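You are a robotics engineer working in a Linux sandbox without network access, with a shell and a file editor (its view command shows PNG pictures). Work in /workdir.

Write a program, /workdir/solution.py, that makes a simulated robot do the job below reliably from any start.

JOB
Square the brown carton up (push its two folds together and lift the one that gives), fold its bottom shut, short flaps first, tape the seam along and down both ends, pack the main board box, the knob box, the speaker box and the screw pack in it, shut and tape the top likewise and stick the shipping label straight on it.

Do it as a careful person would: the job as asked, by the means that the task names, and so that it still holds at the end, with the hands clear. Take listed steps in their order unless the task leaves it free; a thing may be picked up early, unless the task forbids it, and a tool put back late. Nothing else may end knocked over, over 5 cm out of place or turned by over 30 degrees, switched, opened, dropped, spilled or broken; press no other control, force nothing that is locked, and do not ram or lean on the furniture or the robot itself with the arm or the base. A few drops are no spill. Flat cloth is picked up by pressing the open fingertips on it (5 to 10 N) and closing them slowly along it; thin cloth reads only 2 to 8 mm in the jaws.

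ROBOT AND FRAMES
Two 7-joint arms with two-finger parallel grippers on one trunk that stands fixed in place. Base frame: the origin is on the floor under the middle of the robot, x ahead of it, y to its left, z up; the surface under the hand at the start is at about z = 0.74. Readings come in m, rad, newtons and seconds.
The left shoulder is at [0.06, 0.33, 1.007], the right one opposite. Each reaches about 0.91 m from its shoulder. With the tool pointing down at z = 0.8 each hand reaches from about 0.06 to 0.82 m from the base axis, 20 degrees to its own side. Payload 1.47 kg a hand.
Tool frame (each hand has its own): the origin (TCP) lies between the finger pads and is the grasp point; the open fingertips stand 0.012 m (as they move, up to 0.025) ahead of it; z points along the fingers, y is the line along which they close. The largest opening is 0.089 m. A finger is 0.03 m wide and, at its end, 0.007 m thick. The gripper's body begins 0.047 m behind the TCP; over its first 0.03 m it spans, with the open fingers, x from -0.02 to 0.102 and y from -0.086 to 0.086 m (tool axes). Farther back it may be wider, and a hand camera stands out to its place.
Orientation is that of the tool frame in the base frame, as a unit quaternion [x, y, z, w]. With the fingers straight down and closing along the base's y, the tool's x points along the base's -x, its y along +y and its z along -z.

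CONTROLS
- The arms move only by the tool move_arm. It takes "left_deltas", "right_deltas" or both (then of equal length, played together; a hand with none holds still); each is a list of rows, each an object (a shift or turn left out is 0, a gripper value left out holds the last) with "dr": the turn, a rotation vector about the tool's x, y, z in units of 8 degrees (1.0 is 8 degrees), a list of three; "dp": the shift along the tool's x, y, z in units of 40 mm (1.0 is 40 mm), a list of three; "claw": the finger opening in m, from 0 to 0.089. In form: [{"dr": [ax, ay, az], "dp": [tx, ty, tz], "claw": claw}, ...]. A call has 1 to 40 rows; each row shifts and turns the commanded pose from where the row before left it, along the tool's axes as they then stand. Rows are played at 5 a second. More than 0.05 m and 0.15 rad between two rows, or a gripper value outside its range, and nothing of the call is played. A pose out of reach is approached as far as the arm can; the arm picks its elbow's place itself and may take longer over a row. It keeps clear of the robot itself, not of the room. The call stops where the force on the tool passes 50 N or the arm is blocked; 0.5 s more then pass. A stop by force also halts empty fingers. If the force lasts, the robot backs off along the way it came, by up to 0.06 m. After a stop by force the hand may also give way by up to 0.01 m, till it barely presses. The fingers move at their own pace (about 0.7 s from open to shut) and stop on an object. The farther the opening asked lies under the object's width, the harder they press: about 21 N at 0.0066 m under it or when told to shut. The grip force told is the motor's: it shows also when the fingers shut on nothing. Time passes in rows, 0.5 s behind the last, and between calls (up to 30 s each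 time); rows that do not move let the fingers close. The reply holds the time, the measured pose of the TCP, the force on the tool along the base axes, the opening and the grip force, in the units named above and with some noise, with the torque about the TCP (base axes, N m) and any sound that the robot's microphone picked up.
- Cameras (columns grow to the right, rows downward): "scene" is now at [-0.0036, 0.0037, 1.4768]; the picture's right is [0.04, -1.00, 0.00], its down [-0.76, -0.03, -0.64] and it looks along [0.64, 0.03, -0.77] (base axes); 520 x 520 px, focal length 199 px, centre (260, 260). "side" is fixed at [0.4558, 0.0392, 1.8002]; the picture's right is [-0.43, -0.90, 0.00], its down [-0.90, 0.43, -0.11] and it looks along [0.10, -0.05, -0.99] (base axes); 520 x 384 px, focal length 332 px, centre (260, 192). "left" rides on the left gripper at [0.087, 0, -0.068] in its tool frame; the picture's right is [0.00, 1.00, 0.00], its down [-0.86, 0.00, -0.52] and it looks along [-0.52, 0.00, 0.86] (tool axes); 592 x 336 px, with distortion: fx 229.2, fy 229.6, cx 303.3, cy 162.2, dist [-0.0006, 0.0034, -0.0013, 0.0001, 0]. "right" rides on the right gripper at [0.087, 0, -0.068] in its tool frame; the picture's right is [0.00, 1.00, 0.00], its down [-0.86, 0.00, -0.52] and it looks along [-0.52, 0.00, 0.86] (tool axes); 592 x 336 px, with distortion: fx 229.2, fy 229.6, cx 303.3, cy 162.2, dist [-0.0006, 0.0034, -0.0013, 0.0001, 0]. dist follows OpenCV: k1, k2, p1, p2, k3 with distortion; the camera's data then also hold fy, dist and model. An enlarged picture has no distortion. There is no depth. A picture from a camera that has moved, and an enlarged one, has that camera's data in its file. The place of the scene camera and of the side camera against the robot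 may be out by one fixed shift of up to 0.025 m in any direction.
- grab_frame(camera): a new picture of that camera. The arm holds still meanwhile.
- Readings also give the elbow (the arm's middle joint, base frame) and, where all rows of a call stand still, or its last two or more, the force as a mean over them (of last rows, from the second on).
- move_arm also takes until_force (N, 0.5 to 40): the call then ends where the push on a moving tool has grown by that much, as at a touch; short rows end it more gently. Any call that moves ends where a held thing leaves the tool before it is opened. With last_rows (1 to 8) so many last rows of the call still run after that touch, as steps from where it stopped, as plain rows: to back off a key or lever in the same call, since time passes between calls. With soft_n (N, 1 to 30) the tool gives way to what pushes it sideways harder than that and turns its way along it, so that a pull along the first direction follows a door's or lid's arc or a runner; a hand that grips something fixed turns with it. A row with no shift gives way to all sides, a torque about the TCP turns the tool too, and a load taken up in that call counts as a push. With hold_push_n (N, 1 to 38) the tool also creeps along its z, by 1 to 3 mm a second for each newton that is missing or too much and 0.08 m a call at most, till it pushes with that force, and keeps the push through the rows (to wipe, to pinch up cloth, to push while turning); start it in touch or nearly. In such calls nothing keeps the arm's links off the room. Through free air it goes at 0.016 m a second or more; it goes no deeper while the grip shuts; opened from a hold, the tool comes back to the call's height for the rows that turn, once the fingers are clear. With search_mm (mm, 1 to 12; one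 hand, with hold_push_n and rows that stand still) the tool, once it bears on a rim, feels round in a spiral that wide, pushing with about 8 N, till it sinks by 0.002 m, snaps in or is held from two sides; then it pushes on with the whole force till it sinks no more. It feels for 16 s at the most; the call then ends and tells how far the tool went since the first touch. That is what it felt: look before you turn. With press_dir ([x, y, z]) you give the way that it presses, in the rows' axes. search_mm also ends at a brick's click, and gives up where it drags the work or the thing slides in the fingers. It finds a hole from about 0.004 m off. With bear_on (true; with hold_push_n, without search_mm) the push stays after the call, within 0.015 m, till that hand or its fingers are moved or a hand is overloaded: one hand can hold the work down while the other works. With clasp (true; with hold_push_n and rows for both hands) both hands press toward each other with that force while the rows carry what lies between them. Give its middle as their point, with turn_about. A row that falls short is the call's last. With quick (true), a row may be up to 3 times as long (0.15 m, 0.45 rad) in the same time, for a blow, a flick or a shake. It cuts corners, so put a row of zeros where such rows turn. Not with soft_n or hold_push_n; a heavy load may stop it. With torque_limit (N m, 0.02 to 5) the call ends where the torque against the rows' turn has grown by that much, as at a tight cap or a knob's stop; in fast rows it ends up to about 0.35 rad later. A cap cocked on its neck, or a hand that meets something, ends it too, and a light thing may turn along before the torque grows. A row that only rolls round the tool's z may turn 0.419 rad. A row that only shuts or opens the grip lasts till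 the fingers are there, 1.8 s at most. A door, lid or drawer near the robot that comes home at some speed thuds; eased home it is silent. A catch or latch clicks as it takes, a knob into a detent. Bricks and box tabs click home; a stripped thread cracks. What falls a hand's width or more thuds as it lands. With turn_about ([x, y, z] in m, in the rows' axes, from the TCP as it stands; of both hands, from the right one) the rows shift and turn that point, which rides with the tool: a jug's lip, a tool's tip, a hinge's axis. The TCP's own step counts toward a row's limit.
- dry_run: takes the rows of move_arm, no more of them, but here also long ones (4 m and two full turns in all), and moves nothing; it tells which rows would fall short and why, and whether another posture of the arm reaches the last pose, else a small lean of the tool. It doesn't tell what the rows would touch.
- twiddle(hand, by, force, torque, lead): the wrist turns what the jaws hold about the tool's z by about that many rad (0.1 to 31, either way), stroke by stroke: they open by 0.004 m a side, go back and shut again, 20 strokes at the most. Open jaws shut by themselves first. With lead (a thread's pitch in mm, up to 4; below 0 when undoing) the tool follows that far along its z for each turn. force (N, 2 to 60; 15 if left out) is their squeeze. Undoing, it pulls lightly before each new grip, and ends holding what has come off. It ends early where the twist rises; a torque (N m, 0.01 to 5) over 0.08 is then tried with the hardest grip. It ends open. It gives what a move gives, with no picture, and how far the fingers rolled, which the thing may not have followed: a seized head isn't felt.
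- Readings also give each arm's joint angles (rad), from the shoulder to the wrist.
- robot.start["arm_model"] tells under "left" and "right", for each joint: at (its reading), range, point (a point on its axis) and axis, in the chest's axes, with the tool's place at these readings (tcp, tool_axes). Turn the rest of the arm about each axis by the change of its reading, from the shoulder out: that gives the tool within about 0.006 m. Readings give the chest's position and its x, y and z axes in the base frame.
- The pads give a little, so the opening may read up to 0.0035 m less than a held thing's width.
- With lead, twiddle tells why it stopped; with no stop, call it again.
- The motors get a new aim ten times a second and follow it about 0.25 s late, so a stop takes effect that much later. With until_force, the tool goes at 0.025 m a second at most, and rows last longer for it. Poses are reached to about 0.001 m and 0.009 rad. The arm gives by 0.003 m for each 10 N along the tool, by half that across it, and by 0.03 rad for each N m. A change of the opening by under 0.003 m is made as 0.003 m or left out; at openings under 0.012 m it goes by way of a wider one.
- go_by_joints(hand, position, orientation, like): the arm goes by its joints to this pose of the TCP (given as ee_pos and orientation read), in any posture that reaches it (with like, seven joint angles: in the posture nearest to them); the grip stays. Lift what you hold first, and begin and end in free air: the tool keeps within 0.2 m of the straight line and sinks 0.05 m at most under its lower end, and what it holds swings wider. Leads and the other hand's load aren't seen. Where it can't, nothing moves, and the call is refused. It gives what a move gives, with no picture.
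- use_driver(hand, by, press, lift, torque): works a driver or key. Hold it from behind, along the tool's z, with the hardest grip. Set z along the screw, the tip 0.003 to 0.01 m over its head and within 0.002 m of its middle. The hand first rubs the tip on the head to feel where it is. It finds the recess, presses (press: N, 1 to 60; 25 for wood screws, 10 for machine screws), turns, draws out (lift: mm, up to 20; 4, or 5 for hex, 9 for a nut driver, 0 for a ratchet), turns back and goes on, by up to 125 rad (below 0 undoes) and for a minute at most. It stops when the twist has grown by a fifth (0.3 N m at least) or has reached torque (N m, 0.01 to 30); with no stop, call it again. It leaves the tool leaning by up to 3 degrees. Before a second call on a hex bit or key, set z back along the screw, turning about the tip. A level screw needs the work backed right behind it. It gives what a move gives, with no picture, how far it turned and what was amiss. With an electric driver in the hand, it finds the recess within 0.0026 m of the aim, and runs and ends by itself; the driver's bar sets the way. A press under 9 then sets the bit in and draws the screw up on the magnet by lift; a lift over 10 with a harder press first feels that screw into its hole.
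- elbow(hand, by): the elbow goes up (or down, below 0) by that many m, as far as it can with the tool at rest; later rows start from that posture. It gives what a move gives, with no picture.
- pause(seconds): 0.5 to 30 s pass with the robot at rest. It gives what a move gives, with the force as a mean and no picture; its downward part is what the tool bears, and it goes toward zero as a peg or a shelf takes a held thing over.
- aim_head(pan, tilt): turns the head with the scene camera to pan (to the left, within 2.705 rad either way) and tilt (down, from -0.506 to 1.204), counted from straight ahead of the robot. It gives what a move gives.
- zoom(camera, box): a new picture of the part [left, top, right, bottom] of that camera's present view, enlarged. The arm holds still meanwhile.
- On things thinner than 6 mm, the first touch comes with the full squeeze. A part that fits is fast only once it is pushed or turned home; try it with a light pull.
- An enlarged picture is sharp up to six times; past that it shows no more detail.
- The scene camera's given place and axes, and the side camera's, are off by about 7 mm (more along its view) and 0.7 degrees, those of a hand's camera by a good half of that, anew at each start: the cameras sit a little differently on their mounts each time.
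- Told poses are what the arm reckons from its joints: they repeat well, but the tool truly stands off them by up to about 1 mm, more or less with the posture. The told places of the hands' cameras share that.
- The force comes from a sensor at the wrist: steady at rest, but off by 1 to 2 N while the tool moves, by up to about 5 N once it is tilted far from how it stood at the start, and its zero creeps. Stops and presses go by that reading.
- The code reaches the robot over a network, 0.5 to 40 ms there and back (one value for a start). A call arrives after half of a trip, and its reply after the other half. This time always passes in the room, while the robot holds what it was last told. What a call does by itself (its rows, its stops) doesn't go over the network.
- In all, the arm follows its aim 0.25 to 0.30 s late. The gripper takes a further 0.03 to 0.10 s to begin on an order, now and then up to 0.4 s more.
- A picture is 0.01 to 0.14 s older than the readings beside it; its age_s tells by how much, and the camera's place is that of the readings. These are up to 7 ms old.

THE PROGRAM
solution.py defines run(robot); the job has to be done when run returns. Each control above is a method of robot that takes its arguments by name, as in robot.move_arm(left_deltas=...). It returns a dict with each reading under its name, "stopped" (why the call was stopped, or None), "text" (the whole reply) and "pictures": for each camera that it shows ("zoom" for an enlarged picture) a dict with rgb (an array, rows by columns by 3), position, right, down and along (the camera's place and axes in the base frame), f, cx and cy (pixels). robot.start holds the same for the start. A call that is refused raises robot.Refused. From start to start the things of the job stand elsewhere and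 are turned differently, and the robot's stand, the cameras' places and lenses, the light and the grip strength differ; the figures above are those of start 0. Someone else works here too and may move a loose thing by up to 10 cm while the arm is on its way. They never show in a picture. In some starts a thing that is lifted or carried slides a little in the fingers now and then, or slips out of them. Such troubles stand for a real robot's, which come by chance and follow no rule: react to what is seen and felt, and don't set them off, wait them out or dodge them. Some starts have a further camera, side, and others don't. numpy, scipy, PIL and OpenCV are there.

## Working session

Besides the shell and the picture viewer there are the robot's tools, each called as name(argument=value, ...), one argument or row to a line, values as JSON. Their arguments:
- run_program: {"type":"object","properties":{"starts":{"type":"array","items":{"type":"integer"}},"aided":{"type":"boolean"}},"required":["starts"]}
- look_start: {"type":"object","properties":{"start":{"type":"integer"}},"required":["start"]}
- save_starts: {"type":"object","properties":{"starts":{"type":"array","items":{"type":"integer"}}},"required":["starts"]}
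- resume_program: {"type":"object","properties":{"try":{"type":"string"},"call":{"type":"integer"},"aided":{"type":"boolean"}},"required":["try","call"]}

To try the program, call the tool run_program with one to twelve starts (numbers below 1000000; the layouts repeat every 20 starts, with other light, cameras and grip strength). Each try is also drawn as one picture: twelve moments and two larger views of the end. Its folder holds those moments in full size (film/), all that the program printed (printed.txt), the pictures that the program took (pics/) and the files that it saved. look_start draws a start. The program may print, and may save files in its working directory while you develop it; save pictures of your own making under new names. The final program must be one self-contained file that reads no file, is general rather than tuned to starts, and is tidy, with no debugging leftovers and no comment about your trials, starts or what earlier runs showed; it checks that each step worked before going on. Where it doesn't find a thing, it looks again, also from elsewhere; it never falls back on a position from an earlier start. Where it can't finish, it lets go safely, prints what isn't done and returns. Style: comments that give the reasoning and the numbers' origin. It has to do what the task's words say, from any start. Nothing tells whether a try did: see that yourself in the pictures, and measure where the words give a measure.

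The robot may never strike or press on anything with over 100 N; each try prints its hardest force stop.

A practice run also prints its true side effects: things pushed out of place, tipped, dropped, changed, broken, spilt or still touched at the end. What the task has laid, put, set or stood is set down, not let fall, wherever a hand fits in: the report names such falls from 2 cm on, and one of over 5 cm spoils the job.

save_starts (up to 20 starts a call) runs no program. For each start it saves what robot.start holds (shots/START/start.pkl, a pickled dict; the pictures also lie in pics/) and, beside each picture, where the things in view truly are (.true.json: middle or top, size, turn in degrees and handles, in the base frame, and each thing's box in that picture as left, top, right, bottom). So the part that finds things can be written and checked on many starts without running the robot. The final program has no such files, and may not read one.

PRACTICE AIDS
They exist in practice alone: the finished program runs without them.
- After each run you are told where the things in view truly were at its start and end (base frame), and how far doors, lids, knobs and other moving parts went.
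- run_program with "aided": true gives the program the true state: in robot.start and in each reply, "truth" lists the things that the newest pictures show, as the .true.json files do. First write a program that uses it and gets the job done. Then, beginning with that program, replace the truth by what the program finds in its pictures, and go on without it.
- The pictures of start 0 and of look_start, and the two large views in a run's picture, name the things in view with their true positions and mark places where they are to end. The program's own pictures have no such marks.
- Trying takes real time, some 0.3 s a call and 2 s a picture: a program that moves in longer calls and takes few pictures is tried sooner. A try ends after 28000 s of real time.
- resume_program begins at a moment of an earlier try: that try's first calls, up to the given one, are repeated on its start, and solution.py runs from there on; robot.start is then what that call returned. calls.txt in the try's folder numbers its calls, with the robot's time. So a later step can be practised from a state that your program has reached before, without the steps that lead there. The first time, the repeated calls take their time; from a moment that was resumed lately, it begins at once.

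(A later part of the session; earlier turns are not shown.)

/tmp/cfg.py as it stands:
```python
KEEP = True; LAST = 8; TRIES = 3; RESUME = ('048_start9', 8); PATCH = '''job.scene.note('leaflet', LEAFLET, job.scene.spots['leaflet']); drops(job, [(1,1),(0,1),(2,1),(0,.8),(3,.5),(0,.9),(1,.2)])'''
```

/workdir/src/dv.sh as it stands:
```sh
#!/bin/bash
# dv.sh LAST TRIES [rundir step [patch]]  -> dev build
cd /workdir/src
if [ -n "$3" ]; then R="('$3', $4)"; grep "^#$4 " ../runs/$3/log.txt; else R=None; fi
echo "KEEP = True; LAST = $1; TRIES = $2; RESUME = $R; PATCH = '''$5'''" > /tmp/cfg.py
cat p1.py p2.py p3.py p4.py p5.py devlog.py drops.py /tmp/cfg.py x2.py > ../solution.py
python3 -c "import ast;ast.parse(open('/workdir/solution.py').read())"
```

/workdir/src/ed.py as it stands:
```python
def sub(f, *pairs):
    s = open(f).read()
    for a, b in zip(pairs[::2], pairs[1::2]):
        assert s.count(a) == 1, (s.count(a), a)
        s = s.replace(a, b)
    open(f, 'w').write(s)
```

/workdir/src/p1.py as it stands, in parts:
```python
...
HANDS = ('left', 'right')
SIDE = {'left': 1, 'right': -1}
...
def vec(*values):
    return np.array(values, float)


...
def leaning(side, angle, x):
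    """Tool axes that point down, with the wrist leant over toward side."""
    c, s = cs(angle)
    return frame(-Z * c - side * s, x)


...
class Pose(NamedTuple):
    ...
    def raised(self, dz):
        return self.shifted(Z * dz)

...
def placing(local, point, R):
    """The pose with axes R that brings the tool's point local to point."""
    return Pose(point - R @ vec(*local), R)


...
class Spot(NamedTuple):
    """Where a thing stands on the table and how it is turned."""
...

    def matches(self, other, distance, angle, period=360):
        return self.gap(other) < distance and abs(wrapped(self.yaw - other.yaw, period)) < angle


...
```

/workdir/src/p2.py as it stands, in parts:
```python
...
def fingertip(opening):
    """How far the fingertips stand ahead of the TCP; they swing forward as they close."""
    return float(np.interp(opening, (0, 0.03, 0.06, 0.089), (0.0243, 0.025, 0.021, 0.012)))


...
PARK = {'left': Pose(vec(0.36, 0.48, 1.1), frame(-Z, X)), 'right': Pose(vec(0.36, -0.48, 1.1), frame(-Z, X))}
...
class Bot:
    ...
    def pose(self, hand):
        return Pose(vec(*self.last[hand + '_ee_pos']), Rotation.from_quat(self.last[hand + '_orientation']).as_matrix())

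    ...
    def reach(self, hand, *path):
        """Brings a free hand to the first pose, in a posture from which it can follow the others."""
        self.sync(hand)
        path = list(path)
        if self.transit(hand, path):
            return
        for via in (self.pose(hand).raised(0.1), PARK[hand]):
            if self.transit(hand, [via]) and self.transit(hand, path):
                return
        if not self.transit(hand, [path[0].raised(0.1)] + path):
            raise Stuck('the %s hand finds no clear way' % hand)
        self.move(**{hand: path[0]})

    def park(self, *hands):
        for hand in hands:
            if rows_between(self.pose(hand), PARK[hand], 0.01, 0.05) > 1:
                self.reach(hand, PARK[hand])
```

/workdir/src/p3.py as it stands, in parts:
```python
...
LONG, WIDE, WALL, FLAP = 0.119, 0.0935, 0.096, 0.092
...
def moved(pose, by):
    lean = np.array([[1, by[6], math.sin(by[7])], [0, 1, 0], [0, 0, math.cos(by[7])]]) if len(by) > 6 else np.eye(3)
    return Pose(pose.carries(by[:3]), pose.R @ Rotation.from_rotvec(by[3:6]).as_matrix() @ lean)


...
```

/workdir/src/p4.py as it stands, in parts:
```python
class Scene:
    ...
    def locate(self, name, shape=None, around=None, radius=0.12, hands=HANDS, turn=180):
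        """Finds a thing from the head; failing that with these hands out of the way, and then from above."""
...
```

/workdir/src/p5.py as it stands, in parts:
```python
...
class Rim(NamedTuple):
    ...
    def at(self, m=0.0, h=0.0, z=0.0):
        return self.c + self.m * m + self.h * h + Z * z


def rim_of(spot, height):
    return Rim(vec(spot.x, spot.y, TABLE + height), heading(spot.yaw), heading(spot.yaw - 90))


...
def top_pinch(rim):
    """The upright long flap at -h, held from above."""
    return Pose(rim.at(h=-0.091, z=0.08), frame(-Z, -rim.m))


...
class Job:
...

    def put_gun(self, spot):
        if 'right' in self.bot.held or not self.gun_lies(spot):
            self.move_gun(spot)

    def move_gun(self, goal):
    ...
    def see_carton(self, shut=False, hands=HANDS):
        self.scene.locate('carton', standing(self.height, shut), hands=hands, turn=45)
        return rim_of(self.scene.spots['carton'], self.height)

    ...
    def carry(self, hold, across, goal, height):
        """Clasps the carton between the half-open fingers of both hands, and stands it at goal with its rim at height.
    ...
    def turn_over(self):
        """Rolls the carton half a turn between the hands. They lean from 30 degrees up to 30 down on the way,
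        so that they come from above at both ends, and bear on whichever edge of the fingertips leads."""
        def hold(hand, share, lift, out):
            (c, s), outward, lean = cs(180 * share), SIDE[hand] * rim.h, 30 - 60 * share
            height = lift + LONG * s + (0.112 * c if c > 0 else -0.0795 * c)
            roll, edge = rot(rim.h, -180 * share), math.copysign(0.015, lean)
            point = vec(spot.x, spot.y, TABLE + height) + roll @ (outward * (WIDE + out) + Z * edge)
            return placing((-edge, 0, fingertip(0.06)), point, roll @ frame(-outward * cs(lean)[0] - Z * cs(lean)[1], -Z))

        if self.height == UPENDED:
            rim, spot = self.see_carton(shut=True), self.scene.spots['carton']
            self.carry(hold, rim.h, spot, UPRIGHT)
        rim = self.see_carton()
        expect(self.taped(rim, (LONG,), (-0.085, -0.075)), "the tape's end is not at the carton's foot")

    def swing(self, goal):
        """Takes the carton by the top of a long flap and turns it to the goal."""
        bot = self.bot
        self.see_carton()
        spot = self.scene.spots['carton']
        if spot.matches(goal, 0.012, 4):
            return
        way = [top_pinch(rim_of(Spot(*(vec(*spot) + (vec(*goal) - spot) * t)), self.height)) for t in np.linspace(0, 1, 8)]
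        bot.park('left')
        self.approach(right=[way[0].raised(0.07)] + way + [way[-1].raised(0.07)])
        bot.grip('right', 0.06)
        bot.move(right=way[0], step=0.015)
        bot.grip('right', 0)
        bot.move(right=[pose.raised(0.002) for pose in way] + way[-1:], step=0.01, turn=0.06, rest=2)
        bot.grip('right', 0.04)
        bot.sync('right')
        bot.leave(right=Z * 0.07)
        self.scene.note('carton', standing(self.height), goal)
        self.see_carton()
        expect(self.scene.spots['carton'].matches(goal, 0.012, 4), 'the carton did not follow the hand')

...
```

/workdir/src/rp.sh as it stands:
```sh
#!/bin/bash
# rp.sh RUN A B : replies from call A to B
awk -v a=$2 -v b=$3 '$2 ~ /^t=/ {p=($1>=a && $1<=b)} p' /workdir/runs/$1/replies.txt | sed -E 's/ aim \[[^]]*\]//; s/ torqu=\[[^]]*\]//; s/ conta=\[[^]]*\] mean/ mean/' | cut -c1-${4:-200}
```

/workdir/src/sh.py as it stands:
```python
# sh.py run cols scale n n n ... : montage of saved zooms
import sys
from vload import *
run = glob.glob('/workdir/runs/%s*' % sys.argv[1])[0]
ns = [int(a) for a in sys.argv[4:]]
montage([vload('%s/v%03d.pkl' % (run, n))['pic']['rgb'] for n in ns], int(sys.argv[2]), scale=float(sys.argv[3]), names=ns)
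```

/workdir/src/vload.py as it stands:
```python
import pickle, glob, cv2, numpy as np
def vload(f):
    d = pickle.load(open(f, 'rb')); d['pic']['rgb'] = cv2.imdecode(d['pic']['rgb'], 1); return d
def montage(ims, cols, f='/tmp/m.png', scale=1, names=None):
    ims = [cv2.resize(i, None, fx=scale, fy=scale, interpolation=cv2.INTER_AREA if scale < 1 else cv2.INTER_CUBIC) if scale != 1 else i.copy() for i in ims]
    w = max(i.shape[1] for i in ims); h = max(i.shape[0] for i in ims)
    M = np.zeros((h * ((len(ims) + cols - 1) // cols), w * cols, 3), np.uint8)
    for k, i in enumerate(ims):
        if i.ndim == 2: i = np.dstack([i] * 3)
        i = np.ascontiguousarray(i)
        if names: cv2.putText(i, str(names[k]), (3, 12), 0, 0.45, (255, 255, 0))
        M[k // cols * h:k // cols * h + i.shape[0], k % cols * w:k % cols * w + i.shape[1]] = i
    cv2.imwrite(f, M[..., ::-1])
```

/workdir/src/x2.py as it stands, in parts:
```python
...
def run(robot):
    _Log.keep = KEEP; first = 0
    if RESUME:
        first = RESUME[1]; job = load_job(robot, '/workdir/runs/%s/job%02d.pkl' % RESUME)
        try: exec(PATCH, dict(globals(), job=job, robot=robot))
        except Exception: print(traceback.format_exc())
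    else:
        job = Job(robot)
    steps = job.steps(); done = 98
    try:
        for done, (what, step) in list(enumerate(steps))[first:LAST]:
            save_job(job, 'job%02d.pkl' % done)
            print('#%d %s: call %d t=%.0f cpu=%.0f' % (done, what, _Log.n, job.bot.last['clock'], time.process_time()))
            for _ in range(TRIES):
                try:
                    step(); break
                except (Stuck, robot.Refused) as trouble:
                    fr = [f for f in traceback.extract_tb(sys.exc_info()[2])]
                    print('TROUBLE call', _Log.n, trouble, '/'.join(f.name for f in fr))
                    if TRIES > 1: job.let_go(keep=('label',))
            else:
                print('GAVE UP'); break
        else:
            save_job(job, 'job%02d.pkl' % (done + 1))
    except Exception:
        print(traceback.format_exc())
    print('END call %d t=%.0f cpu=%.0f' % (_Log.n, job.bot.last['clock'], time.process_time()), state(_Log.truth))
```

```bash
cd /workdir/runs; d=$(ls -d 0*_start9 | tail -1); echo $d; grep -v -E "look [0-9]+ carton|joints|held|look .* gun (scene|right) \[" $d/log.txt | cut -c1-230 | head -70
```

```text
057_start9
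#50 drop 1 1 call 137
   !! call 151 move_arm ['heard: thud']
#70 fell call 163 ([0.651, -0.455, 0.789], 137.0, 90)
  look 164 gun scene NONE 0.44  
  look 165 gun scene NONE 0.43  
drag [  0.62   -0.43  137.273] [  0.586  -0.41  137.273] 0.0 Pose(p=array([-0.1603, -0.    ,  0.0278]), R=array([[ 1.,  0.,  0.],
       [-0., -1.,  0.],
       [ 0.,  0., -1.]]))
Traceback (most recent call last):
  File "solution.py", line 1968, in run
    try: exec(PATCH, dict(globals(), job=job, robot=robot))
         ~~~~^^^^^^^^^^^^^^^^^^^^^^^^^^^^^^^^^^^^^^^^^^^^^^
  File "<string>", line 1, in <module>
  File "solution.py", line 1938, in drops
    if not attempt(job, lambda: job.put_gun(job.gun_home)): return
           ~~~~~~~^^^^^^^^^^^^^^^^^^^^^^^^^^^^^^^^^^^^^^^^
  File "solution.py", line 1917, in attempt
    step(); return True
    ~~~~^^
  File "solution.py", line 1938, in <lambda>
    if not attempt(job, lambda: job.put_gun(job.gun_home)): return
                                ~~~~~~~~~~~^^^^^^^^^^^^^^
  File "solution.py", line 1151, in put_gun
    self.move_gun(spot)
    ~~~~~~~~~~~~~^^^^^^
  File "solution.py", line 1164, in move_gun
    self.lay_gun_flat(goal)
    ~~~~~~~~~~~~~~~~~^^^^^^
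  File "solution.py", line 1196, in lay_gun_flat
    for spot in (Spot(near.x - dx, near.y - dy, start.yaw + turn) for turn in (0, 45, -45, 90, -90, 135, -135)
                ^^^^^^^^^^^^^^^^^^^^^^^^^^^^^^^^^^^^^^^^^^^^^^^^^^^^^^^^^^^^^^^^^^^^^^^^^^^^^^^^^^^^^^^^^^^^^^
  File "solution.py", line 1196, in <genexpr>
    for spot in (Spot(near.x - dx, near.y - dy, start.yaw + turn) for turn in (0, 45, -45, 90, -90, 135, -135)
                      ^^^^^^
AttributeError: 'NoneType' object has no attribute 'x'

END call 188 t=406 cpu=69 ([0.499, -0.295, 0.879], 0.0, 90) bbf=53.2 fbf=52.3 ftf=0.7 lbf=88.9 ltf=-0.0 lw=87.9 rbf=89.0
```

```bash
cd /workdir/src; ./dv.sh 8 3 048_start9 8 "job.gun_home = job.gun_rest = job.scene.spots['gun']; job.scene.note('leaflet', LEAFLET, job.scene.spots['leaflet']); drops(job, [(1,1),(0,1),(2,1),(0,.8),(3,.5),(0,.9),(1,.2)])"
```

```text
#8 tape the bottom: call 137 t=266 cpu=30
```

resume_program(
  try="048_start9",
  call=137,
  aided=true,
)

```text
start 9: the program ran to its end; ended at 1197 s after 393 calls; force stops 0; side effects: none; picture: runs/058_start9/film.png
truly, at the start (base frame, m): brown carton middle [0.461, -0.155, 0.742], turned -74.0 degrees; main board box middle [0.414, 0.068, 0.753], turned -162.0 degrees; brown carton inside top [0.42, -0.167, 0.833], turned -74.0 degrees; knob box middle [0.395, 0.207, 0.754], turned 44.0 degrees; speaker box middle [0.507, 0.119, 0.755], turned 10.0 degrees; screw pack middle [0.62, 0.224, 0.756], turned 134.0 degrees; shipping label middle [0.644, 0.073, 0.815], turned -115.0 degrees; brown carton left bottom flap middle [0.367, -0.156, 0.749], turned to 0.0 degrees (shut 90.0, open 0.0); brown carton front bottom flap middle [0.371, -0.181, 0.742],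 turned to 0.0 degrees (shut 90.0, open 0.0); brown carton left wall middle [0.454, -0.131, 0.749], turned to 2.0 degrees (shut 90.0, open 0.0); brown carton back bottom flap middle [0.42, -0.354, 0.752], turned to 0.0 degrees (shut 90.0, open 0.0); brown carton back wall middle [0.511, -0.328, 0.752], turned to 178.0 degrees (shut 90.0, open 0.0); brown carton left top flap middle [0.54, -0.106, 0.749], turned to 0.0 degrees (shut 90.0, open 0.0); label feeder middle [0.668, 0.062, 0.777], turned -115.0 degrees; brown carton front top flap middle [0.551, -0.129, 0.742], turned to 0.0 degrees (shut 90.0, open 0.0); brown carton back top flap middle [0.601, -0.302, 0.752], turned to 0.0 degrees (shut 90.0, open 0.0)
truly, at the end (base frame, m): brown carton middle [0.384, -0.271, 0.879], turned -18.0 degrees; main board box middle [0.414, 0.068, 0.753], turned -162.0 degrees; brown carton inside top [0.412, -0.184, 0.921], turned -18.0 degrees; knob box middle [0.395, 0.207, 0.754], turned 44.0 degrees; speaker box middle [0.507, 0.119, 0.755], turned 10.0 degrees; screw pack middle [0.62, 0.224, 0.756], turned 134.0 degrees; shipping label middle [0.644, 0.073, 0.815], turned -115.0 degrees; brown carton front bottom flap middle [0.395, -0.237, 0.955], turned to 52.3 degrees (shut 90.0, open 0.0); brown carton right bottom flap middle [0.483, -0.205, 0.924], turned to 89.0 degrees (shut 90.0, open 0.0); brown carton left bottom flap middle [0.347, -0.165, 0.924], turned to 88.9 degrees (shut 90.0, open 0.0); brown carton front top flap middle [0.384, -0.271, 0.785], turned to 0.7 degrees (shut 90.0, open 0.0); brown carton right wall middle [0.526, -0.221, 0.879], turned to 87.9 degrees (shut 90.0, open 0.0); brown carton back bottom flap middle [0.435, -0.133, 0.955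], turned to 53.1 degrees (shut 90.0, open 0.0); brown carton left wall middle [0.304, -0.149, 0.879], turned to 87.9 degrees (shut 90.0, open 0.0); brown carton right top flap middle [0.525, -0.22, 0.789], turned to 1.5 degrees (shut 90.0, open 0.0); brown carton back wall middle [0.446, -0.098, 0.879], turned to 92.1 degrees (shut 90.0, open 0.0)
truly, parts that move: brown carton left bottom flap turns from 90 (shut) to 0 (open) degrees: 0 at the start, 0 to 88.9 on the way, 88.9 at the end; brown carton front bottom flap turns from 90 (shut) to 0 (open) degrees: 0 at the start, 0 to 52.3 on the way, 52.3 at the end; brown carton left wall turns from 90 (shut) to 0 (open) degrees: 2 at the start, 2 to 87.9 on the way, 87.9 at the end; brown carton back bottom flap turns from 90 (shut) to 0 (open) degrees: 0 at the start, 0 to 53.2 on the way, 53.1 at the end; brown carton back wall turns from 90 (shut) to 0 (open) degrees: 178 at the start, 92.1 to 178 on the way, 92.1 at the end; brown carton left top flap turns from 90 (shut) to 0 (open) degrees: 0 at the start, 0 to 0 on the way, -0 at the end; brown carton front top flap turns from 90 (shut) to 0 (open) degrees: 0 at the start, 0 to 0.7 on the way, 0.7 at the end; brown carton back top flap turns from 90 (shut) to 0 (open) degrees: 0 at the start, 0 to 1.4 on the way, 1.3 at the end
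```

```bash
cd /workdir/runs; d=$(ls -d 0*_start9 | tail -1); echo $d; grep -v -E "look [0-9]+ carton|joints|held|look .* gun (scene|right) \[" $d/log.txt | cut -c1-230 | head -70
```

```text
058_start9
#50 drop 1 1 call 137
   !! call 151 move_arm ['heard: thud']
#70 fell call 163 ([0.622, -0.451, 0.767], 178.0, 176)
in hand (array([8.2, 4.5, 3.8]), array([ 0. , -4.3,  0.5])) 0.691358024691358 0.016534291355191365
in hand (array([ 8.3, -0.6, -2.1]), array([ 0.2, -5.4, -1.2])) 0.7058823529411765 0.012270880063503489
in hand (array([ 3.2, -1. , -4.1]), array([ 1. , -5.8, -1. ])) 0.845360824742268 0.010232201834047194
RECOVERED ([0.58, -0.507, 0.769], 19.0, 0)
#51 drop 0 1 call 222
#71 fell call 244 ([0.591, -0.479, 0.789], -110.0, 90)
in hand (array([ 1. , -0.1,  1.6]), array([-0.1,  0.6, -1.1])) 0.8524590163934426 0.0027747277219217514
RECOVERED ([0.582, -0.508, 0.769], 18.0, 0)
#52 drop 2 1 call 290
   !! call 303 move_arm ['heard: thud']
#72 fell call 312 ([0.669, -0.417, 0.767], 151.0, 176)
in hand (array([ 3. ,  0.4, -0.6]), array([-0.1, -0.4, -0.6])) 0.8255813953488372 0.0026209410543830743
TROUBLE call 330 the right hand finds no clear way attempt/<lambda>/put_gun/move_gun/set_down/reach ([0.666, -0.419, 0.967], 151.0, 176)
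in hand (array([ 3. ,  1. , -2.3]), array([-0.1,  0.2, -0.5])) 0.8426966292134831 0.003883618961875152
TROUBLE call 358 the right hand finds no clear way attempt/<lambda>/put_gun/move_gun/set_down/reach ([0.665, -0.424, 0.966], 152.0, 177)
in hand (array([4. , 0.5, 0.3]), array([-0.1, -0.8, -0.6])) 0.8452380952380952 0.004022613168062689
in hand (array([ 7.8,  1.2, -0.6]), array([ 0.1, -6.4, -0.7])) 0.6987951807228916 0.015361593436513733
in hand (array([ 4.8, -0.5, -2.9]), array([ 0.5, -7. , -1.1])) 0.8534031413612565 0.014262926471663516
RECOVERED ([0.578, -0.507, 0.769], 19.0, 0)
#53 drop 0 0.8 call 429
#73 fell call 451 ([0.494, -0.444, 0.769], -5.0, 0)
in hand (array([ 0.2, -1.9,  1.9]), array([ 0.4, -0. , -1. ])) 0.8579234972677595 0.004894103814806026
RECOVERED ([0.581, -0.508, 0.769], 18.0, 0)
#54 drop 3 0.5 call 475
   !! call 488 move_arm ['heard: thud']
#74 fell call 497 None
  look 498 gun scene NONE 0.49  
  look 499 gun scene NONE 0.49  
TROUBLE call 504 the gun cannot be got at attempt/<lambda>/put_gun/move_gun/drag_gun None
  look 509 gun scene NONE 0.38  
  look 510 gun scene NONE 0.39  
TROUBLE call 515 the gun cannot be got at attempt/<lambda>/put_gun/move_gun/drag_gun None
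  look 520 gun scene NONE 0.40  
  look 521 gun scene NONE 0.40  
TROUBLE call 526 the gun cannot be got at attempt/<lambda>/put_gun/move_gun/drag_gun None
END call 530 t=1197 cpu=309 ([0.384, -0.271, 0.879], -18.0, 90) bbf=53.1 bw=92.1 fbf=52.3 ftf=0.7 lbf=88.9 lw=87.9 rbf=89.0 rtf=1.5 rw=87.9
```

```bash
cd /workdir/runs/058_start9; grep -E "look [0-9]+ (carton|gun)|^#|joints" log.txt | cut -c1-130 | sed -n '/#52 drop/,$p' | head -70; cd /workdir/src; python3 sh.py 058_start9 3 0.7 498 501 503
```

```text
#52 drop 2 1 call 290
  look 291 carton scene [  0.502  -0.204 178.58 ] 0.95 err 2.5 -1.4 -1.4 ([0.499, -0.295, 0.879], 0.0, 90) bbf=53.2 fbf=52.3 ftf=0
  look 292 gun scene [ 0.584 -0.526 17.877] 0.97 err -3.5 -2.2 -0.1 
  look 297 gun right [ 0.586 -0.525 17.664] 0.79 err -1.2 -0.9 -0.3 
   joints 310 right [-0.1 -0.5 -0.3  2.1 -0.1  1.5 -0.3] t=649
#72 fell call 312 ([0.669, -0.417, 0.767], 151.0, 176)
  look 313 gun scene [  0.66   -0.439 151.051] 0.35 err -17.6 -36.4 0.1 
  look 317 gun right [  0.659  -0.433 150.857] 0.43 err -18.1 -31.4 -0.1 
   joints 319 right [-0.5  0.8  0.4  1.1 -0.3  1.3 -2.7] t=685
  look 323 gun right [  0.66   -0.435 150.973] 0.93 err -16.8 -33.1 -0.0 
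  look 341 gun scene [  0.658  -0.443 151.916] 0.35 err -17.3 -36.6 0.9 
  look 345 gun right [  0.658  -0.438 151.624] 0.43 err -17.7 -31.5 0.6 
   joints 347 right [-0.5  0.8  0.4  1.1 -0.3  1.3 -2.7] t=763
  look 351 gun right [  0.659  -0.439 151.664] 0.95 err -16.0 -32.9 0.7 
   joints 366 right [-2.5  0.7  2.4  2.1 -0.5  1.7  0. ] t=803
  look 369 gun scene [  0.656  -0.447 152.186] 0.35 err -16.4 -37.6 0.2 
   joints 370 right [-1.7  0.4  1.5  2.2 -0.8  0.5  0.6] t=819
  look 373 gun right [  0.655  -0.441 151.924] 0.44 err -17.0 -32.2 -0.1 
  look 379 gun right [  0.657  -0.443 152.023] 0.93 err -15.0 -33.6 0.0 
   joints 387 right [-2.5  0.7  2.4  2.1 -0.5  1.7  0. ] t=861
   joints 393 right [-1.6  1.   1.6  1.9 -1.   1.4 -0.1] t=875
  look 397 gun right [ 0.586 -0.521 19.079] 0.94 err -14.3 33.9 1.1 
   joints 418 left [ 0.1 -0.5 -0.4  2.1 -0.2  1.5 -0.2] t=932
  look 429 gun scene [ 0.581 -0.525 18.721] 0.97 err -2.8 -2.0 -0.3 
#53 drop 0 0.8 call 429
  look 430 carton scene [  0.502  -0.204 178.526] 0.96 err 2.4 -1.4 -1.5 ([0.499, -0.295, 0.879], 0.0, 90) bbf=53.2 fbf=52.3 ftf=0
  look 431 gun scene [ 0.581 -0.525 18.716] 0.97 err -3.0 -1.9 -0.3 
  look 436 gun right [ 0.582 -0.524 18.706] 0.77 err -1.1 -0.9 -0.3 
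#73 fell call 451 ([0.494, -0.444, 0.769], -5.0, 0)
  look 452 gun scene [ 0.489 -0.462 -5.573] 0.60 err -3.5 -1.3 -0.6 
  look 456 gun right [ 0.492 -0.462 -5.646] 0.48 err -1.0 -0.6 -0.6 
  look 462 gun right [ 0.491 -0.462 -5.822] 0.91 err -1.8 -1.1 -0.8 
  look 475 gun scene [ 0.583 -0.526 17.68 ] 0.97 err -3.2 -2.2 -0.3 
#54 drop 3 0.5 call 475
  look 476 carton scene [  0.502  -0.204 178.547] 0.96 err 2.4 -1.4 -1.5 ([0.499, -0.295, 0.879], 0.0, 90) bbf=53.2 fbf=52.3 ftf=0
  look 477 gun scene [ 0.583 -0.526 17.672] 0.97 err -3.4 -2.2 -0.3 
  look 482 gun right [ 0.585 -0.525 17.663] 0.77 err -1.2 -1.0 -0.3 
#74 fell call 497 None
  look 498 gun scene NONE 0.49  
  look 499 gun scene NONE 0.49  
  look 503 gun right [   0.683   -0.234 -171.323] 0.53 err -0.7 0.4 -0.3 
  look 509 gun scene NONE 0.38  
  look 510 gun scene NONE 0.39  
  look 514 gun right [   0.683   -0.233 -171.199] 1.00 err -0.7 0.9 -0.2 
  look 520 gun scene NONE 0.40  
  look 521 gun scene NONE 0.40  
  look 525 gun right [   0.683   -0.233 -171.229] 1.00 err -0.8 1.2 -0.2 Traceback (most recent call last):
  File "/workdir/src/sh.py", line 6, in <module>
    montage([vload('%s/v%03d.pkl' % (run, n))['pic']['rgb'] for n in ns], int(sys.argv[2]), scale=float(sys.argv[3]), names=ns)
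             ~~~~~^^^^^^^^^^^^^^^^^^^^^^^^^^^
  File "/workdir/src/vload.py", line 3, in vload
    d = pickle.load(open(f, 'rb')); d['pic']['rgb'] = cv2.imdecode(d['pic']['rgb'], 1); return d
                    ~~~~^^^^^^^^^
FileNotFoundError: [Errno 2] No such file or directory: '/workdir/runs/058_start9/v501.pkl'
```

View /tmp/m.png

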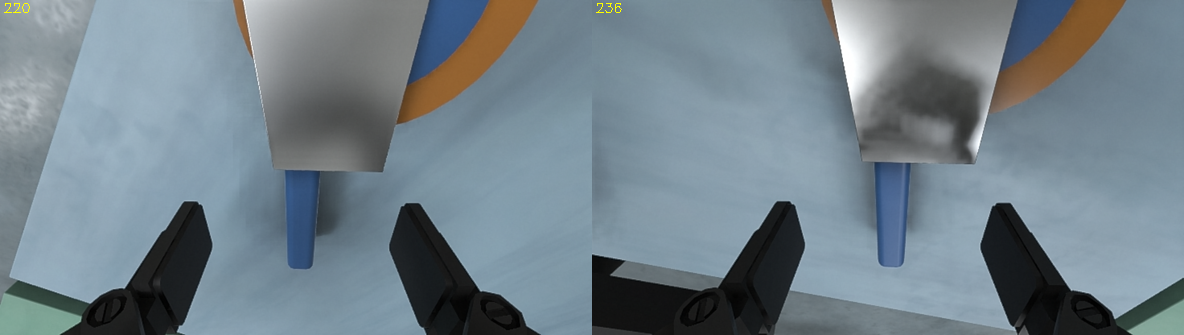

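```bash
cd /workdir/src; python3 sh.py 058_start9 3 0.7 498 503 514; ./rp.sh 058_start9 487 497 170 | grep -v left
```

```text
487 t=1068.2 attempt/<lambda>/drop/move {} 
    right ee_po=[0.6499, -0.2858, 1.049] conta=[-0.8, 0.1, -3.0] gripp=0.0219 joint=[-1.143, 1.178, 1.323, 1.527, 0.483, 1.258, 1.185] g=25.4
488 t=1069.8 attempt/<lambda>/drop/grip {} 
    right ee_po=[0.6498, -0.2863, 1.0489] mean =[-0.28, 0.13, 0.07] gripp=0.0597 joint=[-1.143, 1.173, 1.321, 1.527, 0.48, 1.257, 1.189] g=0.1
    heard: thud
489 t=1071.3 <module>/drops/attempt/<lambda>/drop {'seconds': 1} 
    right ee_po=[0.6498, -0.2863, 1.0489] mean =[-0.46, 0.05, 0.75] gripp=0.0597 joint=[-1.143, 1.173, 1.321, 1.527, 0.48, 1.257, 1.189] g=0.0
490 t=1072.3 <lambda>/drop/leave/move {} 
    right ee_po=[0.648, -0.3363, 1.049] conta=[-0.6, 0.4, 0.8] gripp=0.0597 joint=[-1.162, 1.19, 1.288, 1.417, 0.461, 1.382, 1.206] g=0.2
491 t=1073.1 let_go/give_way/leave/move {} 
492 t=1074.5 <lambda>/drop/let_go/grip {} 
    right ee_po=[0.6481, -0.3364, 1.049] mean =[-0.52, 0.1, 0.91] gripp=0.0675 joint=[-1.161, 1.19, 1.288, 1.417, 0.459, 1.384, 1.206] g=0.1
493 t=1076.0 let_go/give_way/leave/move {} 
    right ee_po=[0.6481, -0.3659, 1.0492] conta=[-0.5, -0.1, 0.8] gripp=0.0675 joint=[-1.161, 1.223, 1.288, 1.328, 0.424, 1.457, 1.234] g=0.0
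494 t=1077.6 let_go/give_way/leave/move {} 
    right ee_po=[0.6481, -0.3669, 1.0495] mean =[-0.61, -0.13, 0.86] gripp=0.0675 joint=[-1.161, 1.223, 1.288, 1.326, 0.422, 1.459, 1.236] g=0.1
495 t=1081.7 park/reach/transit/move {} 
    right ee_po=[0.3601, -0.4801, 1.1001] conta=[-0.8, 0.0, 0.5] gripp=0.0675 joint=[-2.201, 0.935, 2.337, 2.049, -0.63, 1.796, 0.229] g=0.1
496 t=1082.5 let_go/give_way/leave/move {} 
497 t=1083.2 let_go/give_way/leave/move {} 
    right ee_po=[0.3601, -0.4802, 1.1003] mean =[-0.79, -0.06, 0.53] gripp=0.0675 joint=[-2.199, 0.935, 2.335, 2.047, -0.628, 1.796, 0.229] g=0.2
```

View /tmp/m.png

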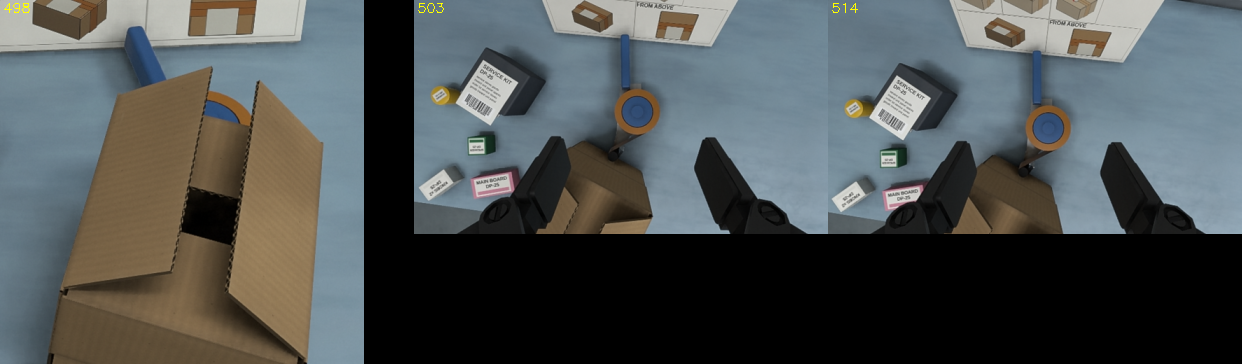

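```bash
cd /workdir/src; python3 - <<'E'
from ed import sub
sub('p5.py','''    def put_gun(self, spot):
''','''    def put_gun(self, spot):
        if 'gun' in self.scene.fallen:    # it may have knocked the carton along
            self.scene.locate('carton', turn=45)
''')
sub('p2.py','''        for via in (self.pose(hand).raised(0.1), PARK[hand]):
''','''        for via in (self.pose(hand).raised(0.1), Pose(PARK[hand].p, self.pose(hand).R), PARK[hand]):
''')
E
./dv.sh 8 3 058_start9 74 "attempt(job, lambda: job.put_gun(job.gun_home)); print('RECOVERED', gun_truth(job))"; sed -i "s/first = RESUME\[1\]; job/first = RESUME[1] if RESUME[1] < 50 else 99; job/" x2.py; ./dv.sh 8 3 058_start9 74 "attempt(job, lambda: job.put_gun(job.gun_home)); print('RECOVERED', gun_truth(job))"
```

```text
#74 fell call 497 None
#74 fell call 497 None
```

resume_program(
  try="058_start9",
  call=497,
  aided=true,
)

```text
start 9: the program ran to its end; ended at 1165 s after 26 calls; force stops 0; side effects: none; picture: runs/059_start9/film.png
truly, at the start (base frame, m): brown carton middle [0.461, -0.155, 0.742], turned -74.0 degrees; main board box middle [0.414, 0.068, 0.753], turned -162.0 degrees; brown carton inside top [0.42, -0.167, 0.833], turned -74.0 degrees; knob box middle [0.395, 0.207, 0.754], turned 44.0 degrees; speaker box middle [0.507, 0.119, 0.755], turned 10.0 degrees; screw pack middle [0.62, 0.224, 0.756], turned 134.0 degrees; shipping label middle [0.644, 0.073, 0.815], turned -115.0 degrees; brown carton left bottom flap middle [0.367, -0.156, 0.749], turned to 0.0 degrees (shut 90.0, open 0.0); brown carton front bottom flap middle [0.371, -0.181, 0.742], turned to 0.0 degrees (shut 90.0, open 0.0); brown carton left wall middle [0.454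, -0.131, 0.749], turned to 2.0 degrees (shut 90.0, open 0.0); brown carton back bottom flap middle [0.42, -0.354, 0.752], turned to 0.0 degrees (shut 90.0, open 0.0); brown carton back wall middle [0.511, -0.328, 0.752], turned to 178.0 degrees (shut 90.0, open 0.0); brown carton left top flap middle [0.54, -0.106, 0.749], turned to 0.0 degrees (shut 90.0, open 0.0); label feeder middle [0.668, 0.062, 0.777], turned -115.0 degrees; brown carton front top flap middle [0.551, -0.129, 0.742], turned to 0.0 degrees (shut 90.0, open 0.0); brown carton back top flap middle [0.601, -0.302, 0.752], turned to 0.0 degrees (shut 90.0, open 0.0)
truly, at the end (base frame, m): brown carton middle [0.378, -0.269, 0.879], turned -17.0 degrees; main board box middle [0.414, 0.068, 0.753], turned -162.0 degrees; brown carton inside top [0.405, -0.181, 0.921], turned -17.0 degrees; knob box middle [0.395, 0.207, 0.754], turned 44.0 degrees; speaker box middle [0.507, 0.119, 0.755], turned 10.0 degrees; screw pack middle [0.62, 0.224, 0.756], turned 134.0 degrees; shipping label middle [0.644, 0.073, 0.815], turned -115.0 degrees; brown carton front bottom flap middle [0.389, -0.234, 0.955], turned to 52.2 degrees (shut 90.0, open 0.0); brown carton right bottom flap middle [0.477, -0.202, 0.924], turned to 89.0 degrees (shut 90.0, open 0.0); brown carton left bottom flap middle [0.34, -0.163, 0.924], turned to 88.9 degrees (shut 90.0, open 0.0); brown carton front top flap middle [0.379, -0.268, 0.785], turned to 0.7 degrees (shut 90.0, open 0.0); brown carton back bottom flap middle [0.428, -0.13, 0.955], turned to 53.0 degrees (shut 90.0, open 0.0); brown carton left wall middle [0.297, -0.148, 0.879], turned to 87.9 degrees (shut 90.0, open 0.0); blue tape gun middle [0.583, -0.508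, 0.769], turned 18.0 degrees; brown carton right top flap middle [0.519, -0.216, 0.789], turned to 1.5 degrees (shut 90.0, open 0.0)
truly, parts that move: brown carton left bottom flap turns from 90 (shut) to 0 (open) degrees: 0 at the start, 0 to 88.9 on the way, 88.9 at the end; brown carton front bottom flap turns from 90 (shut) to 0 (open) degrees: 0 at the start, 0 to 52.3 on the way, 52.2 at the end; brown carton left wall turns from 90 (shut) to 0 (open) degrees: 2 at the start, 2 to 87.9 on the way, 87.9 at the end; brown carton back bottom flap turns from 90 (shut) to 0 (open) degrees: 0 at the start, 0 to 53.2 on the way, 53 at the end; brown carton back wall turns from 90 (shut) to 0 (open) degrees: 178 at the start, 92.1 to 178 on the way, 92.1 at the end; brown carton left top flap turns from 90 (shut) to 0 (open) degrees: 0 at the start, 0 to 0 on the way, -0 at the end; brown carton front top flap turns from 90 (shut) to 0 (open) degrees: 0 at the start, 0 to 0.7 on the way, 0.7 at the end; brown carton back top flap turns from 90 (shut) to 0 (open) degrees: 0 at the start, 0 to 1.4 on the way, 1.3 at the end
```

```bash
cd /workdir/runs; d=$(ls -d 0*_start9 | tail -1); echo $d; grep -v -E "joints|held|look .* gun (scene|right) \[" $d/log.txt | cut -c1-230 | head -70
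```

```text
059_start9
  look 498 carton scene [  0.413  -0.187 159.8  ] 0.94 err 0.5 -3.0 -2.2 ([0.384, -0.271, 0.879], -18.0, 90) bbf=53.1 bw=92.1 fbf=52.3 ftf=0.7 lbf=88.9 lw=87.9 rbf=89.0 rtf=1.5
  look 499 gun scene NONE 0.49  
  look 500 gun scene NONE 0.49  
in hand (array([ 2.3,  0.8, -0.5]), array([ 0.3, -0.4, -0.8])) 0.7417582417582418 0.0020231838469107755
RECOVERED ([0.583, -0.508, 0.769], 18.0, 0)
END call 523 t=1165 cpu=47 ([0.378, -0.269, 0.879], -17.0, 90) bbf=53.0 fbf=52.2 ftf=0.7 lbf=88.9 lw=87.9 rbf=89.0 rtf=1.5
```

```bash
cd /workdir/src; python3 - <<'E'
from ed import sub
sub('p1.py','''    def matches(self, other''','''    def toward(self, other, share):
        return Spot(*(a + (b - a) * share for a, b in zip(self, other)))

    def matches(self, other''')
sub('p5.py','''top_pinch(rim_of(Spot(*(vec(*spot) + (vec(*goal) - spot) * t)), self.height))''','''top_pinch(rim_of(spot.toward(goal, t), self.height))''',
'''    def swing(self, goal):
''','''    def bring_back(self):
        """Carries the folded carton back to its work spot if it has been moved."""
        def hold(hand, share, lift, out):
            rim = rim_of(spot.toward(self.along, share), self.height - WALL / 2 + lift)
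            return placing((0.015, 0, fingertip(0.06)), rim.at(h=SIDE[hand] * (WIDE + out)), leaning(SIDE[hand] * rim.h, 60, Z))

        rim, spot = self.see_carton(), self.scene.spots['carton']
        if not spot.matches(self.along, 0.03, 8):
            self.carry(hold, rim.h, self.along, self.height)
            self.bot.park(*HANDS)
            rim = self.see_carton()
        return rim

    def swing(self, goal):
''',
'''        rim = self.see_carton()
        seam = ''','''        rim = self.bring_back()
        seam = ''')
E
./dv.sh 8 3 058_start9 74 "attempt(job, job.tape); attempt(job, lambda: job.put_gun(job.gun_home)); attempt(job, job.turn_over)"
```

```text
#74 fell call 497 None
```

resume_program(
  try="058_start9",
  call=497,
  aided=true,
)

```text
start 9: the program ran to its end; ended at 1376 s after 134 calls; force stops 0; side effects: none; picture: runs/060_start9/film.png
truly, at the start (base frame, m): brown carton middle [0.461, -0.155, 0.742], turned -74.0 degrees; main board box middle [0.414, 0.068, 0.753], turned -162.0 degrees; brown carton inside top [0.42, -0.167, 0.833], turned -74.0 degrees; knob box middle [0.395, 0.207, 0.754], turned 44.0 degrees; speaker box middle [0.507, 0.119, 0.755], turned 10.0 degrees; screw pack middle [0.62, 0.224, 0.756], turned 134.0 degrees; shipping label middle [0.644, 0.073, 0.815], turned -115.0 degrees; brown carton left bottom flap middle [0.367, -0.156, 0.749], turned to 0.0 degrees (shut 90.0, open 0.0); brown carton front bottom flap middle [0.371, -0.181, 0.742], turned to 0.0 degrees (shut 90.0, open 0.0); brown carton left wall middle [0.454, -0.131, 0.749], turned to 2.0 degrees (shut 90.0, open 0.0); brown carton back bottom flap middle [0.42, -0.354, 0.752], turned to 0.0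 degrees (shut 90.0, open 0.0); brown carton back wall middle [0.511, -0.328, 0.752], turned to 178.0 degrees (shut 90.0, open 0.0); brown carton left top flap middle [0.54, -0.106, 0.749], turned to 0.0 degrees (shut 90.0, open 0.0); label feeder middle [0.668, 0.062, 0.777], turned -115.0 degrees; brown carton front top flap middle [0.551, -0.129, 0.742], turned to 0.0 degrees (shut 90.0, open 0.0); brown carton back top flap middle [0.601, -0.302, 0.752], turned to 0.0 degrees (shut 90.0, open 0.0)
truly, at the end (base frame, m): brown carton middle [0.5, -0.296, 0.79], turned 178.0 degrees; main board box middle [0.414, 0.068, 0.753], turned -162.0 degrees; knob box middle [0.395, 0.207, 0.754], turned 44.0 degrees; speaker box middle [0.507, 0.119, 0.755], turned 10.0 degrees; screw pack middle [0.62, 0.224, 0.756], turned 134.0 degrees; shipping label middle [0.644, 0.073, 0.815], turned -115.0 degrees; brown carton front top flap middle [0.5, -0.295, 0.884], turned to 1.3 degrees (shut 90.0, open 0.0); brown carton back top flap middle [0.506, -0.112, 0.884], turned to -0.5 degrees (shut 90.0, open 0.0); brown carton back wall middle [0.506, -0.113, 0.79], turned to 90.1 degrees (shut 90.0, open 0.0); brown carton right top flap middle [0.387, -0.201, 0.88], turned to 1.2 degrees (shut 90.0, open 0.0); brown carton left top flap middle [0.62, -0.208, 0.88], turned to -0.0 degrees (shut 90.0, open 0.0); brown carton front bottom flap middle [0.502, -0.251, 0.742], turned to 90.1 degrees (shut 90.0, open 0.0); brown carton back bottom flap middle [0.505, -0.158, 0.742], turned to 90.1 degrees (shut 90.0, open 0.0); blue tape gun middle [0.586, -0.507, 0.769], turned 19.0 degrees; brown carton right wall middle [0.386, -0.201, 0.79], turned to 89.9 degrees (shut 90.0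, open 0.0); brown carton left wall middle [0.62, -0.208, 0.79], turned to 89.9 degrees (shut 90.0, open 0.0)
truly, parts that move: brown carton left bottom flap turns from 90 (shut) to 0 (open) degrees: 0 at the start, 0 to 90 on the way, 89.8 at the end; brown carton front bottom flap turns from 90 (shut) to 0 (open) degrees: 0 at the start, 0 to 90.3 on the way, 90.1 at the end; brown carton left wall turns from 90 (shut) to 0 (open) degrees: 2 at the start, 2 to 90 on the way, 89.9 at the end; brown carton back bottom flap turns from 90 (shut) to 0 (open) degrees: 0 at the start, 0 to 90.3 on the way, 90.1 at the end; brown carton back wall turns from 90 (shut) to 0 (open) degrees: 178 at the start, 90 to 178 on the way, 90.1 at the end; brown carton left top flap turns from 90 (shut) to 0 (open) degrees: 0 at the start, 0 to 0 on the way, -0 at the end; brown carton front top flap turns from 90 (shut) to 0 (open) degrees: 0 at the start, 0 to 2.3 on the way, 1.3 at the end; brown carton back top flap turns from 90 (shut) to 0 (open) degrees: 0 at the start, -2.7 to 1.3 on the way, -0.5 at the end
```

```bash
cd /workdir/runs; d=$(ls -d 0*_start9 | tail -1); echo $d; grep -v -E "held|look .* gun (scene|right) \[" $d/log.txt | cut -c1-200 | head -80
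```

```text
060_start9
  look 498 carton scene [  0.413  -0.187 159.798] 0.94 err 0.5 -3.1 -2.2 ([0.384, -0.271, 0.879], -18.0, 90) bbf=53.1 bw=92.1 fbf=52.3 ftf=0.7 lbf=88.9 lw=87.9 rbf=89.0 rtf=1.5
  look 499 gun scene NONE 0.48  
  look 500 gun scene NONE 0.49  
   joints 501 right [-1.5  0.4  1.7  2.1 -0.7  0.6  0.5] t=1113
   joints 505 right [-2.5  0.7  2.4  2.1 -0.5  1.7  0. ] t=1129
   joints 506 right [-0.4  1.   1.1  1.  -0.9  1.5 -2.8] t=1134
in hand (array([1.2, 0.7, 1.4]), array([-0.2,  0.4, -1.4])) 0.7444444444444445 0.0026724237661161845
   joints 517 right [-1.   0.4  0.7  1.9 -0.3  0.9 -0.5] t=1151
   joints 522 right [-0.1 -0.5 -0.3  2.1 -0.1  1.5 -0.3] t=1160
  look 524 carton scene [  0.407  -0.184 160.84 ] 0.94 err 0.7 -3.1 -2.2 ([0.379, -0.269, 0.879], -17.0, 90) bbf=53.0 fbf=52.2 ftf=0.7 lbf=88.9 lw=87.9 rbf=89.0 rtf=1.5
   joints 525 left [-0.3  0.2  0.8  2.   1.   1.1 -2. ] t=1166
   joints 526 right [-0.3 -0.5 -0.4  2.7  0.8  1.4 -2.2] t=1170
squeeze -0.005 9.045153989123303
   joints 540 left [-0.1 -0.5 -0.3  2.1 -0.1  1.5 -0.3] t=1196
  look 542 carton scene [  0.501  -0.202 178.87 ] 0.98 err -0.2 90.4 -1.1 ([0.501, -0.292, 0.879], 0.0, 90) bbf=51.7 fbf=51.5 ftf=0.6 lbf=87.6 ltf=-0.0 lw=89.9 rbf=87.6 rw=89.9
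   joints 543 left [ 0.5  0.7  0.9  1.1 -0.7  1.5 -1.9] t=1204
seam -0.005324144492640404
  look 548 carton scene [  0.5    -0.202 178.905] 0.78 err -0.6 -0.2 -1.1 ([0.501, -0.294, 0.879], 0.0, 90) bbf=90.3 btf=-0.1 bw=90.1 fbf=90.3 ftf=1.7 lbf=90.0 ltf=-0.0 lw=89.9 rbf=90.0
in hand (array([ 1.7, -1.1,  3.2]), array([-0. ,  1.1, -0.7])) 0.7921348314606742 0.003337876383408094
   roll [-0.133 -0.062  9.   ] -0.0
   roll [-0.1302 -0.062   9.    ] -0.1
   roll [-0.1275 -0.062   9.    ] 0.4
   roll [-0.1247 -0.062   9.    ] 2.3
   roll [-0.1226 -0.062   9.    ] 3.3
   roll [-0.1213 -0.062   9.    ] 4.0
   roll [-0.1205 -0.0475  9.    ] 4.7
   roll [-0.1202 -0.033   9.    ] 4.2
   roll [-0.1196 -0.0185  9.    ] 4.3
   roll [-0.1191 -0.004   9.    ] 4.4
   roll [-0.105   0.0105  9.    ] 7.6
   roll [-0.075   0.0107  4.5   ] 7.6
   roll [-0.04    0.0109  0.    ] 7.2
   roll [ 0.      0.0099 14.    ] 3.7
   roll [ 0.      0.0088 14.    ] 6.5
   roll [ 0.04    0.0076 28.    ] 6.1
   roll [ 0.08    0.0063 43.    ] 5.4
   roll [ 0.108   0.0044 55.    ] 5.3
   roll [ 0.13 -0.01 57.  ] 2.3
   roll [ 0.1288 -0.01   57.    ] 3.9
   roll [ 0.1283 -0.0235 57.    ] 3.5
   roll [ 0.1276 -0.037  57.    ] 4.1
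   roll [ 0.1272 -0.0505 57.    ] 3.7
   roll [ 0.1266 -0.064  57.    ] 4.4
   !! call 595 move_arm ['heard: snap']
   joints 598 left [-0.1 -0.5 -0.3  2.1 -0.1  1.5 -0.3] t=1315
  look 599 carton scene [  0.501  -0.204 178.967] 0.95 err -0.9 0.5 -1.0 ([0.501, -0.296, 0.879], 0.0, 90) bbf=90.2 fbf=90.2 ftf=1.8 lbf=90.0 ltf=-0.0 lw=89.9 rbf=90.0 rtf=1.3
taped [0.6  0.6  0.59 0.59 0.57 0.56 0.57 0.56 0.57 0.58 0.57 0.57]
taped [0.67 0.64 0.63]
in hand (array([ 3.6, -0.5,  3.9]), array([-0.2,  1.7, -2.2])) 0.7272727272727273 0.006467538652681934
  look 611 carton scene [  0.501  -0.204 178.966] 0.95 err -0.7 0.5 -1.0 ([0.501, -0.296, 0.879], 0.0, 90) bbf=90.2 fbf=90.2 ftf=1.8 lbf=90.0 ltf=-0.0 lw=89.9 rbf=90.0
squeeze -0.007 9.268362794965505
  look 630 carton scene [  0.503  -0.205 177.497] 0.96 err 2.7 91.3 -0.5 ([0.5, -0.296, 0.79], 178.0, 90) bbf=90.1 btf=-0.5 bw=90.1 fbf=90.1 ftf=1.3 ltf=-0.0 lw=89.9 rtf=1.2 rw=89.9
taped [0.28 0.33]
END call 631 t=1375 cpu=61 ([0.5, -0.296, 0.79], 178.0, 90) bbf=90.1 btf=-0.5 bw=90.1 fbf=90.1 ftf=1.3 ltf=-0.0 lw=89.9 rtf=1.2 rw=89.9
```

```bash
cd /workdir/src; ./dv.sh 30 3
```

```text
(no output)
```

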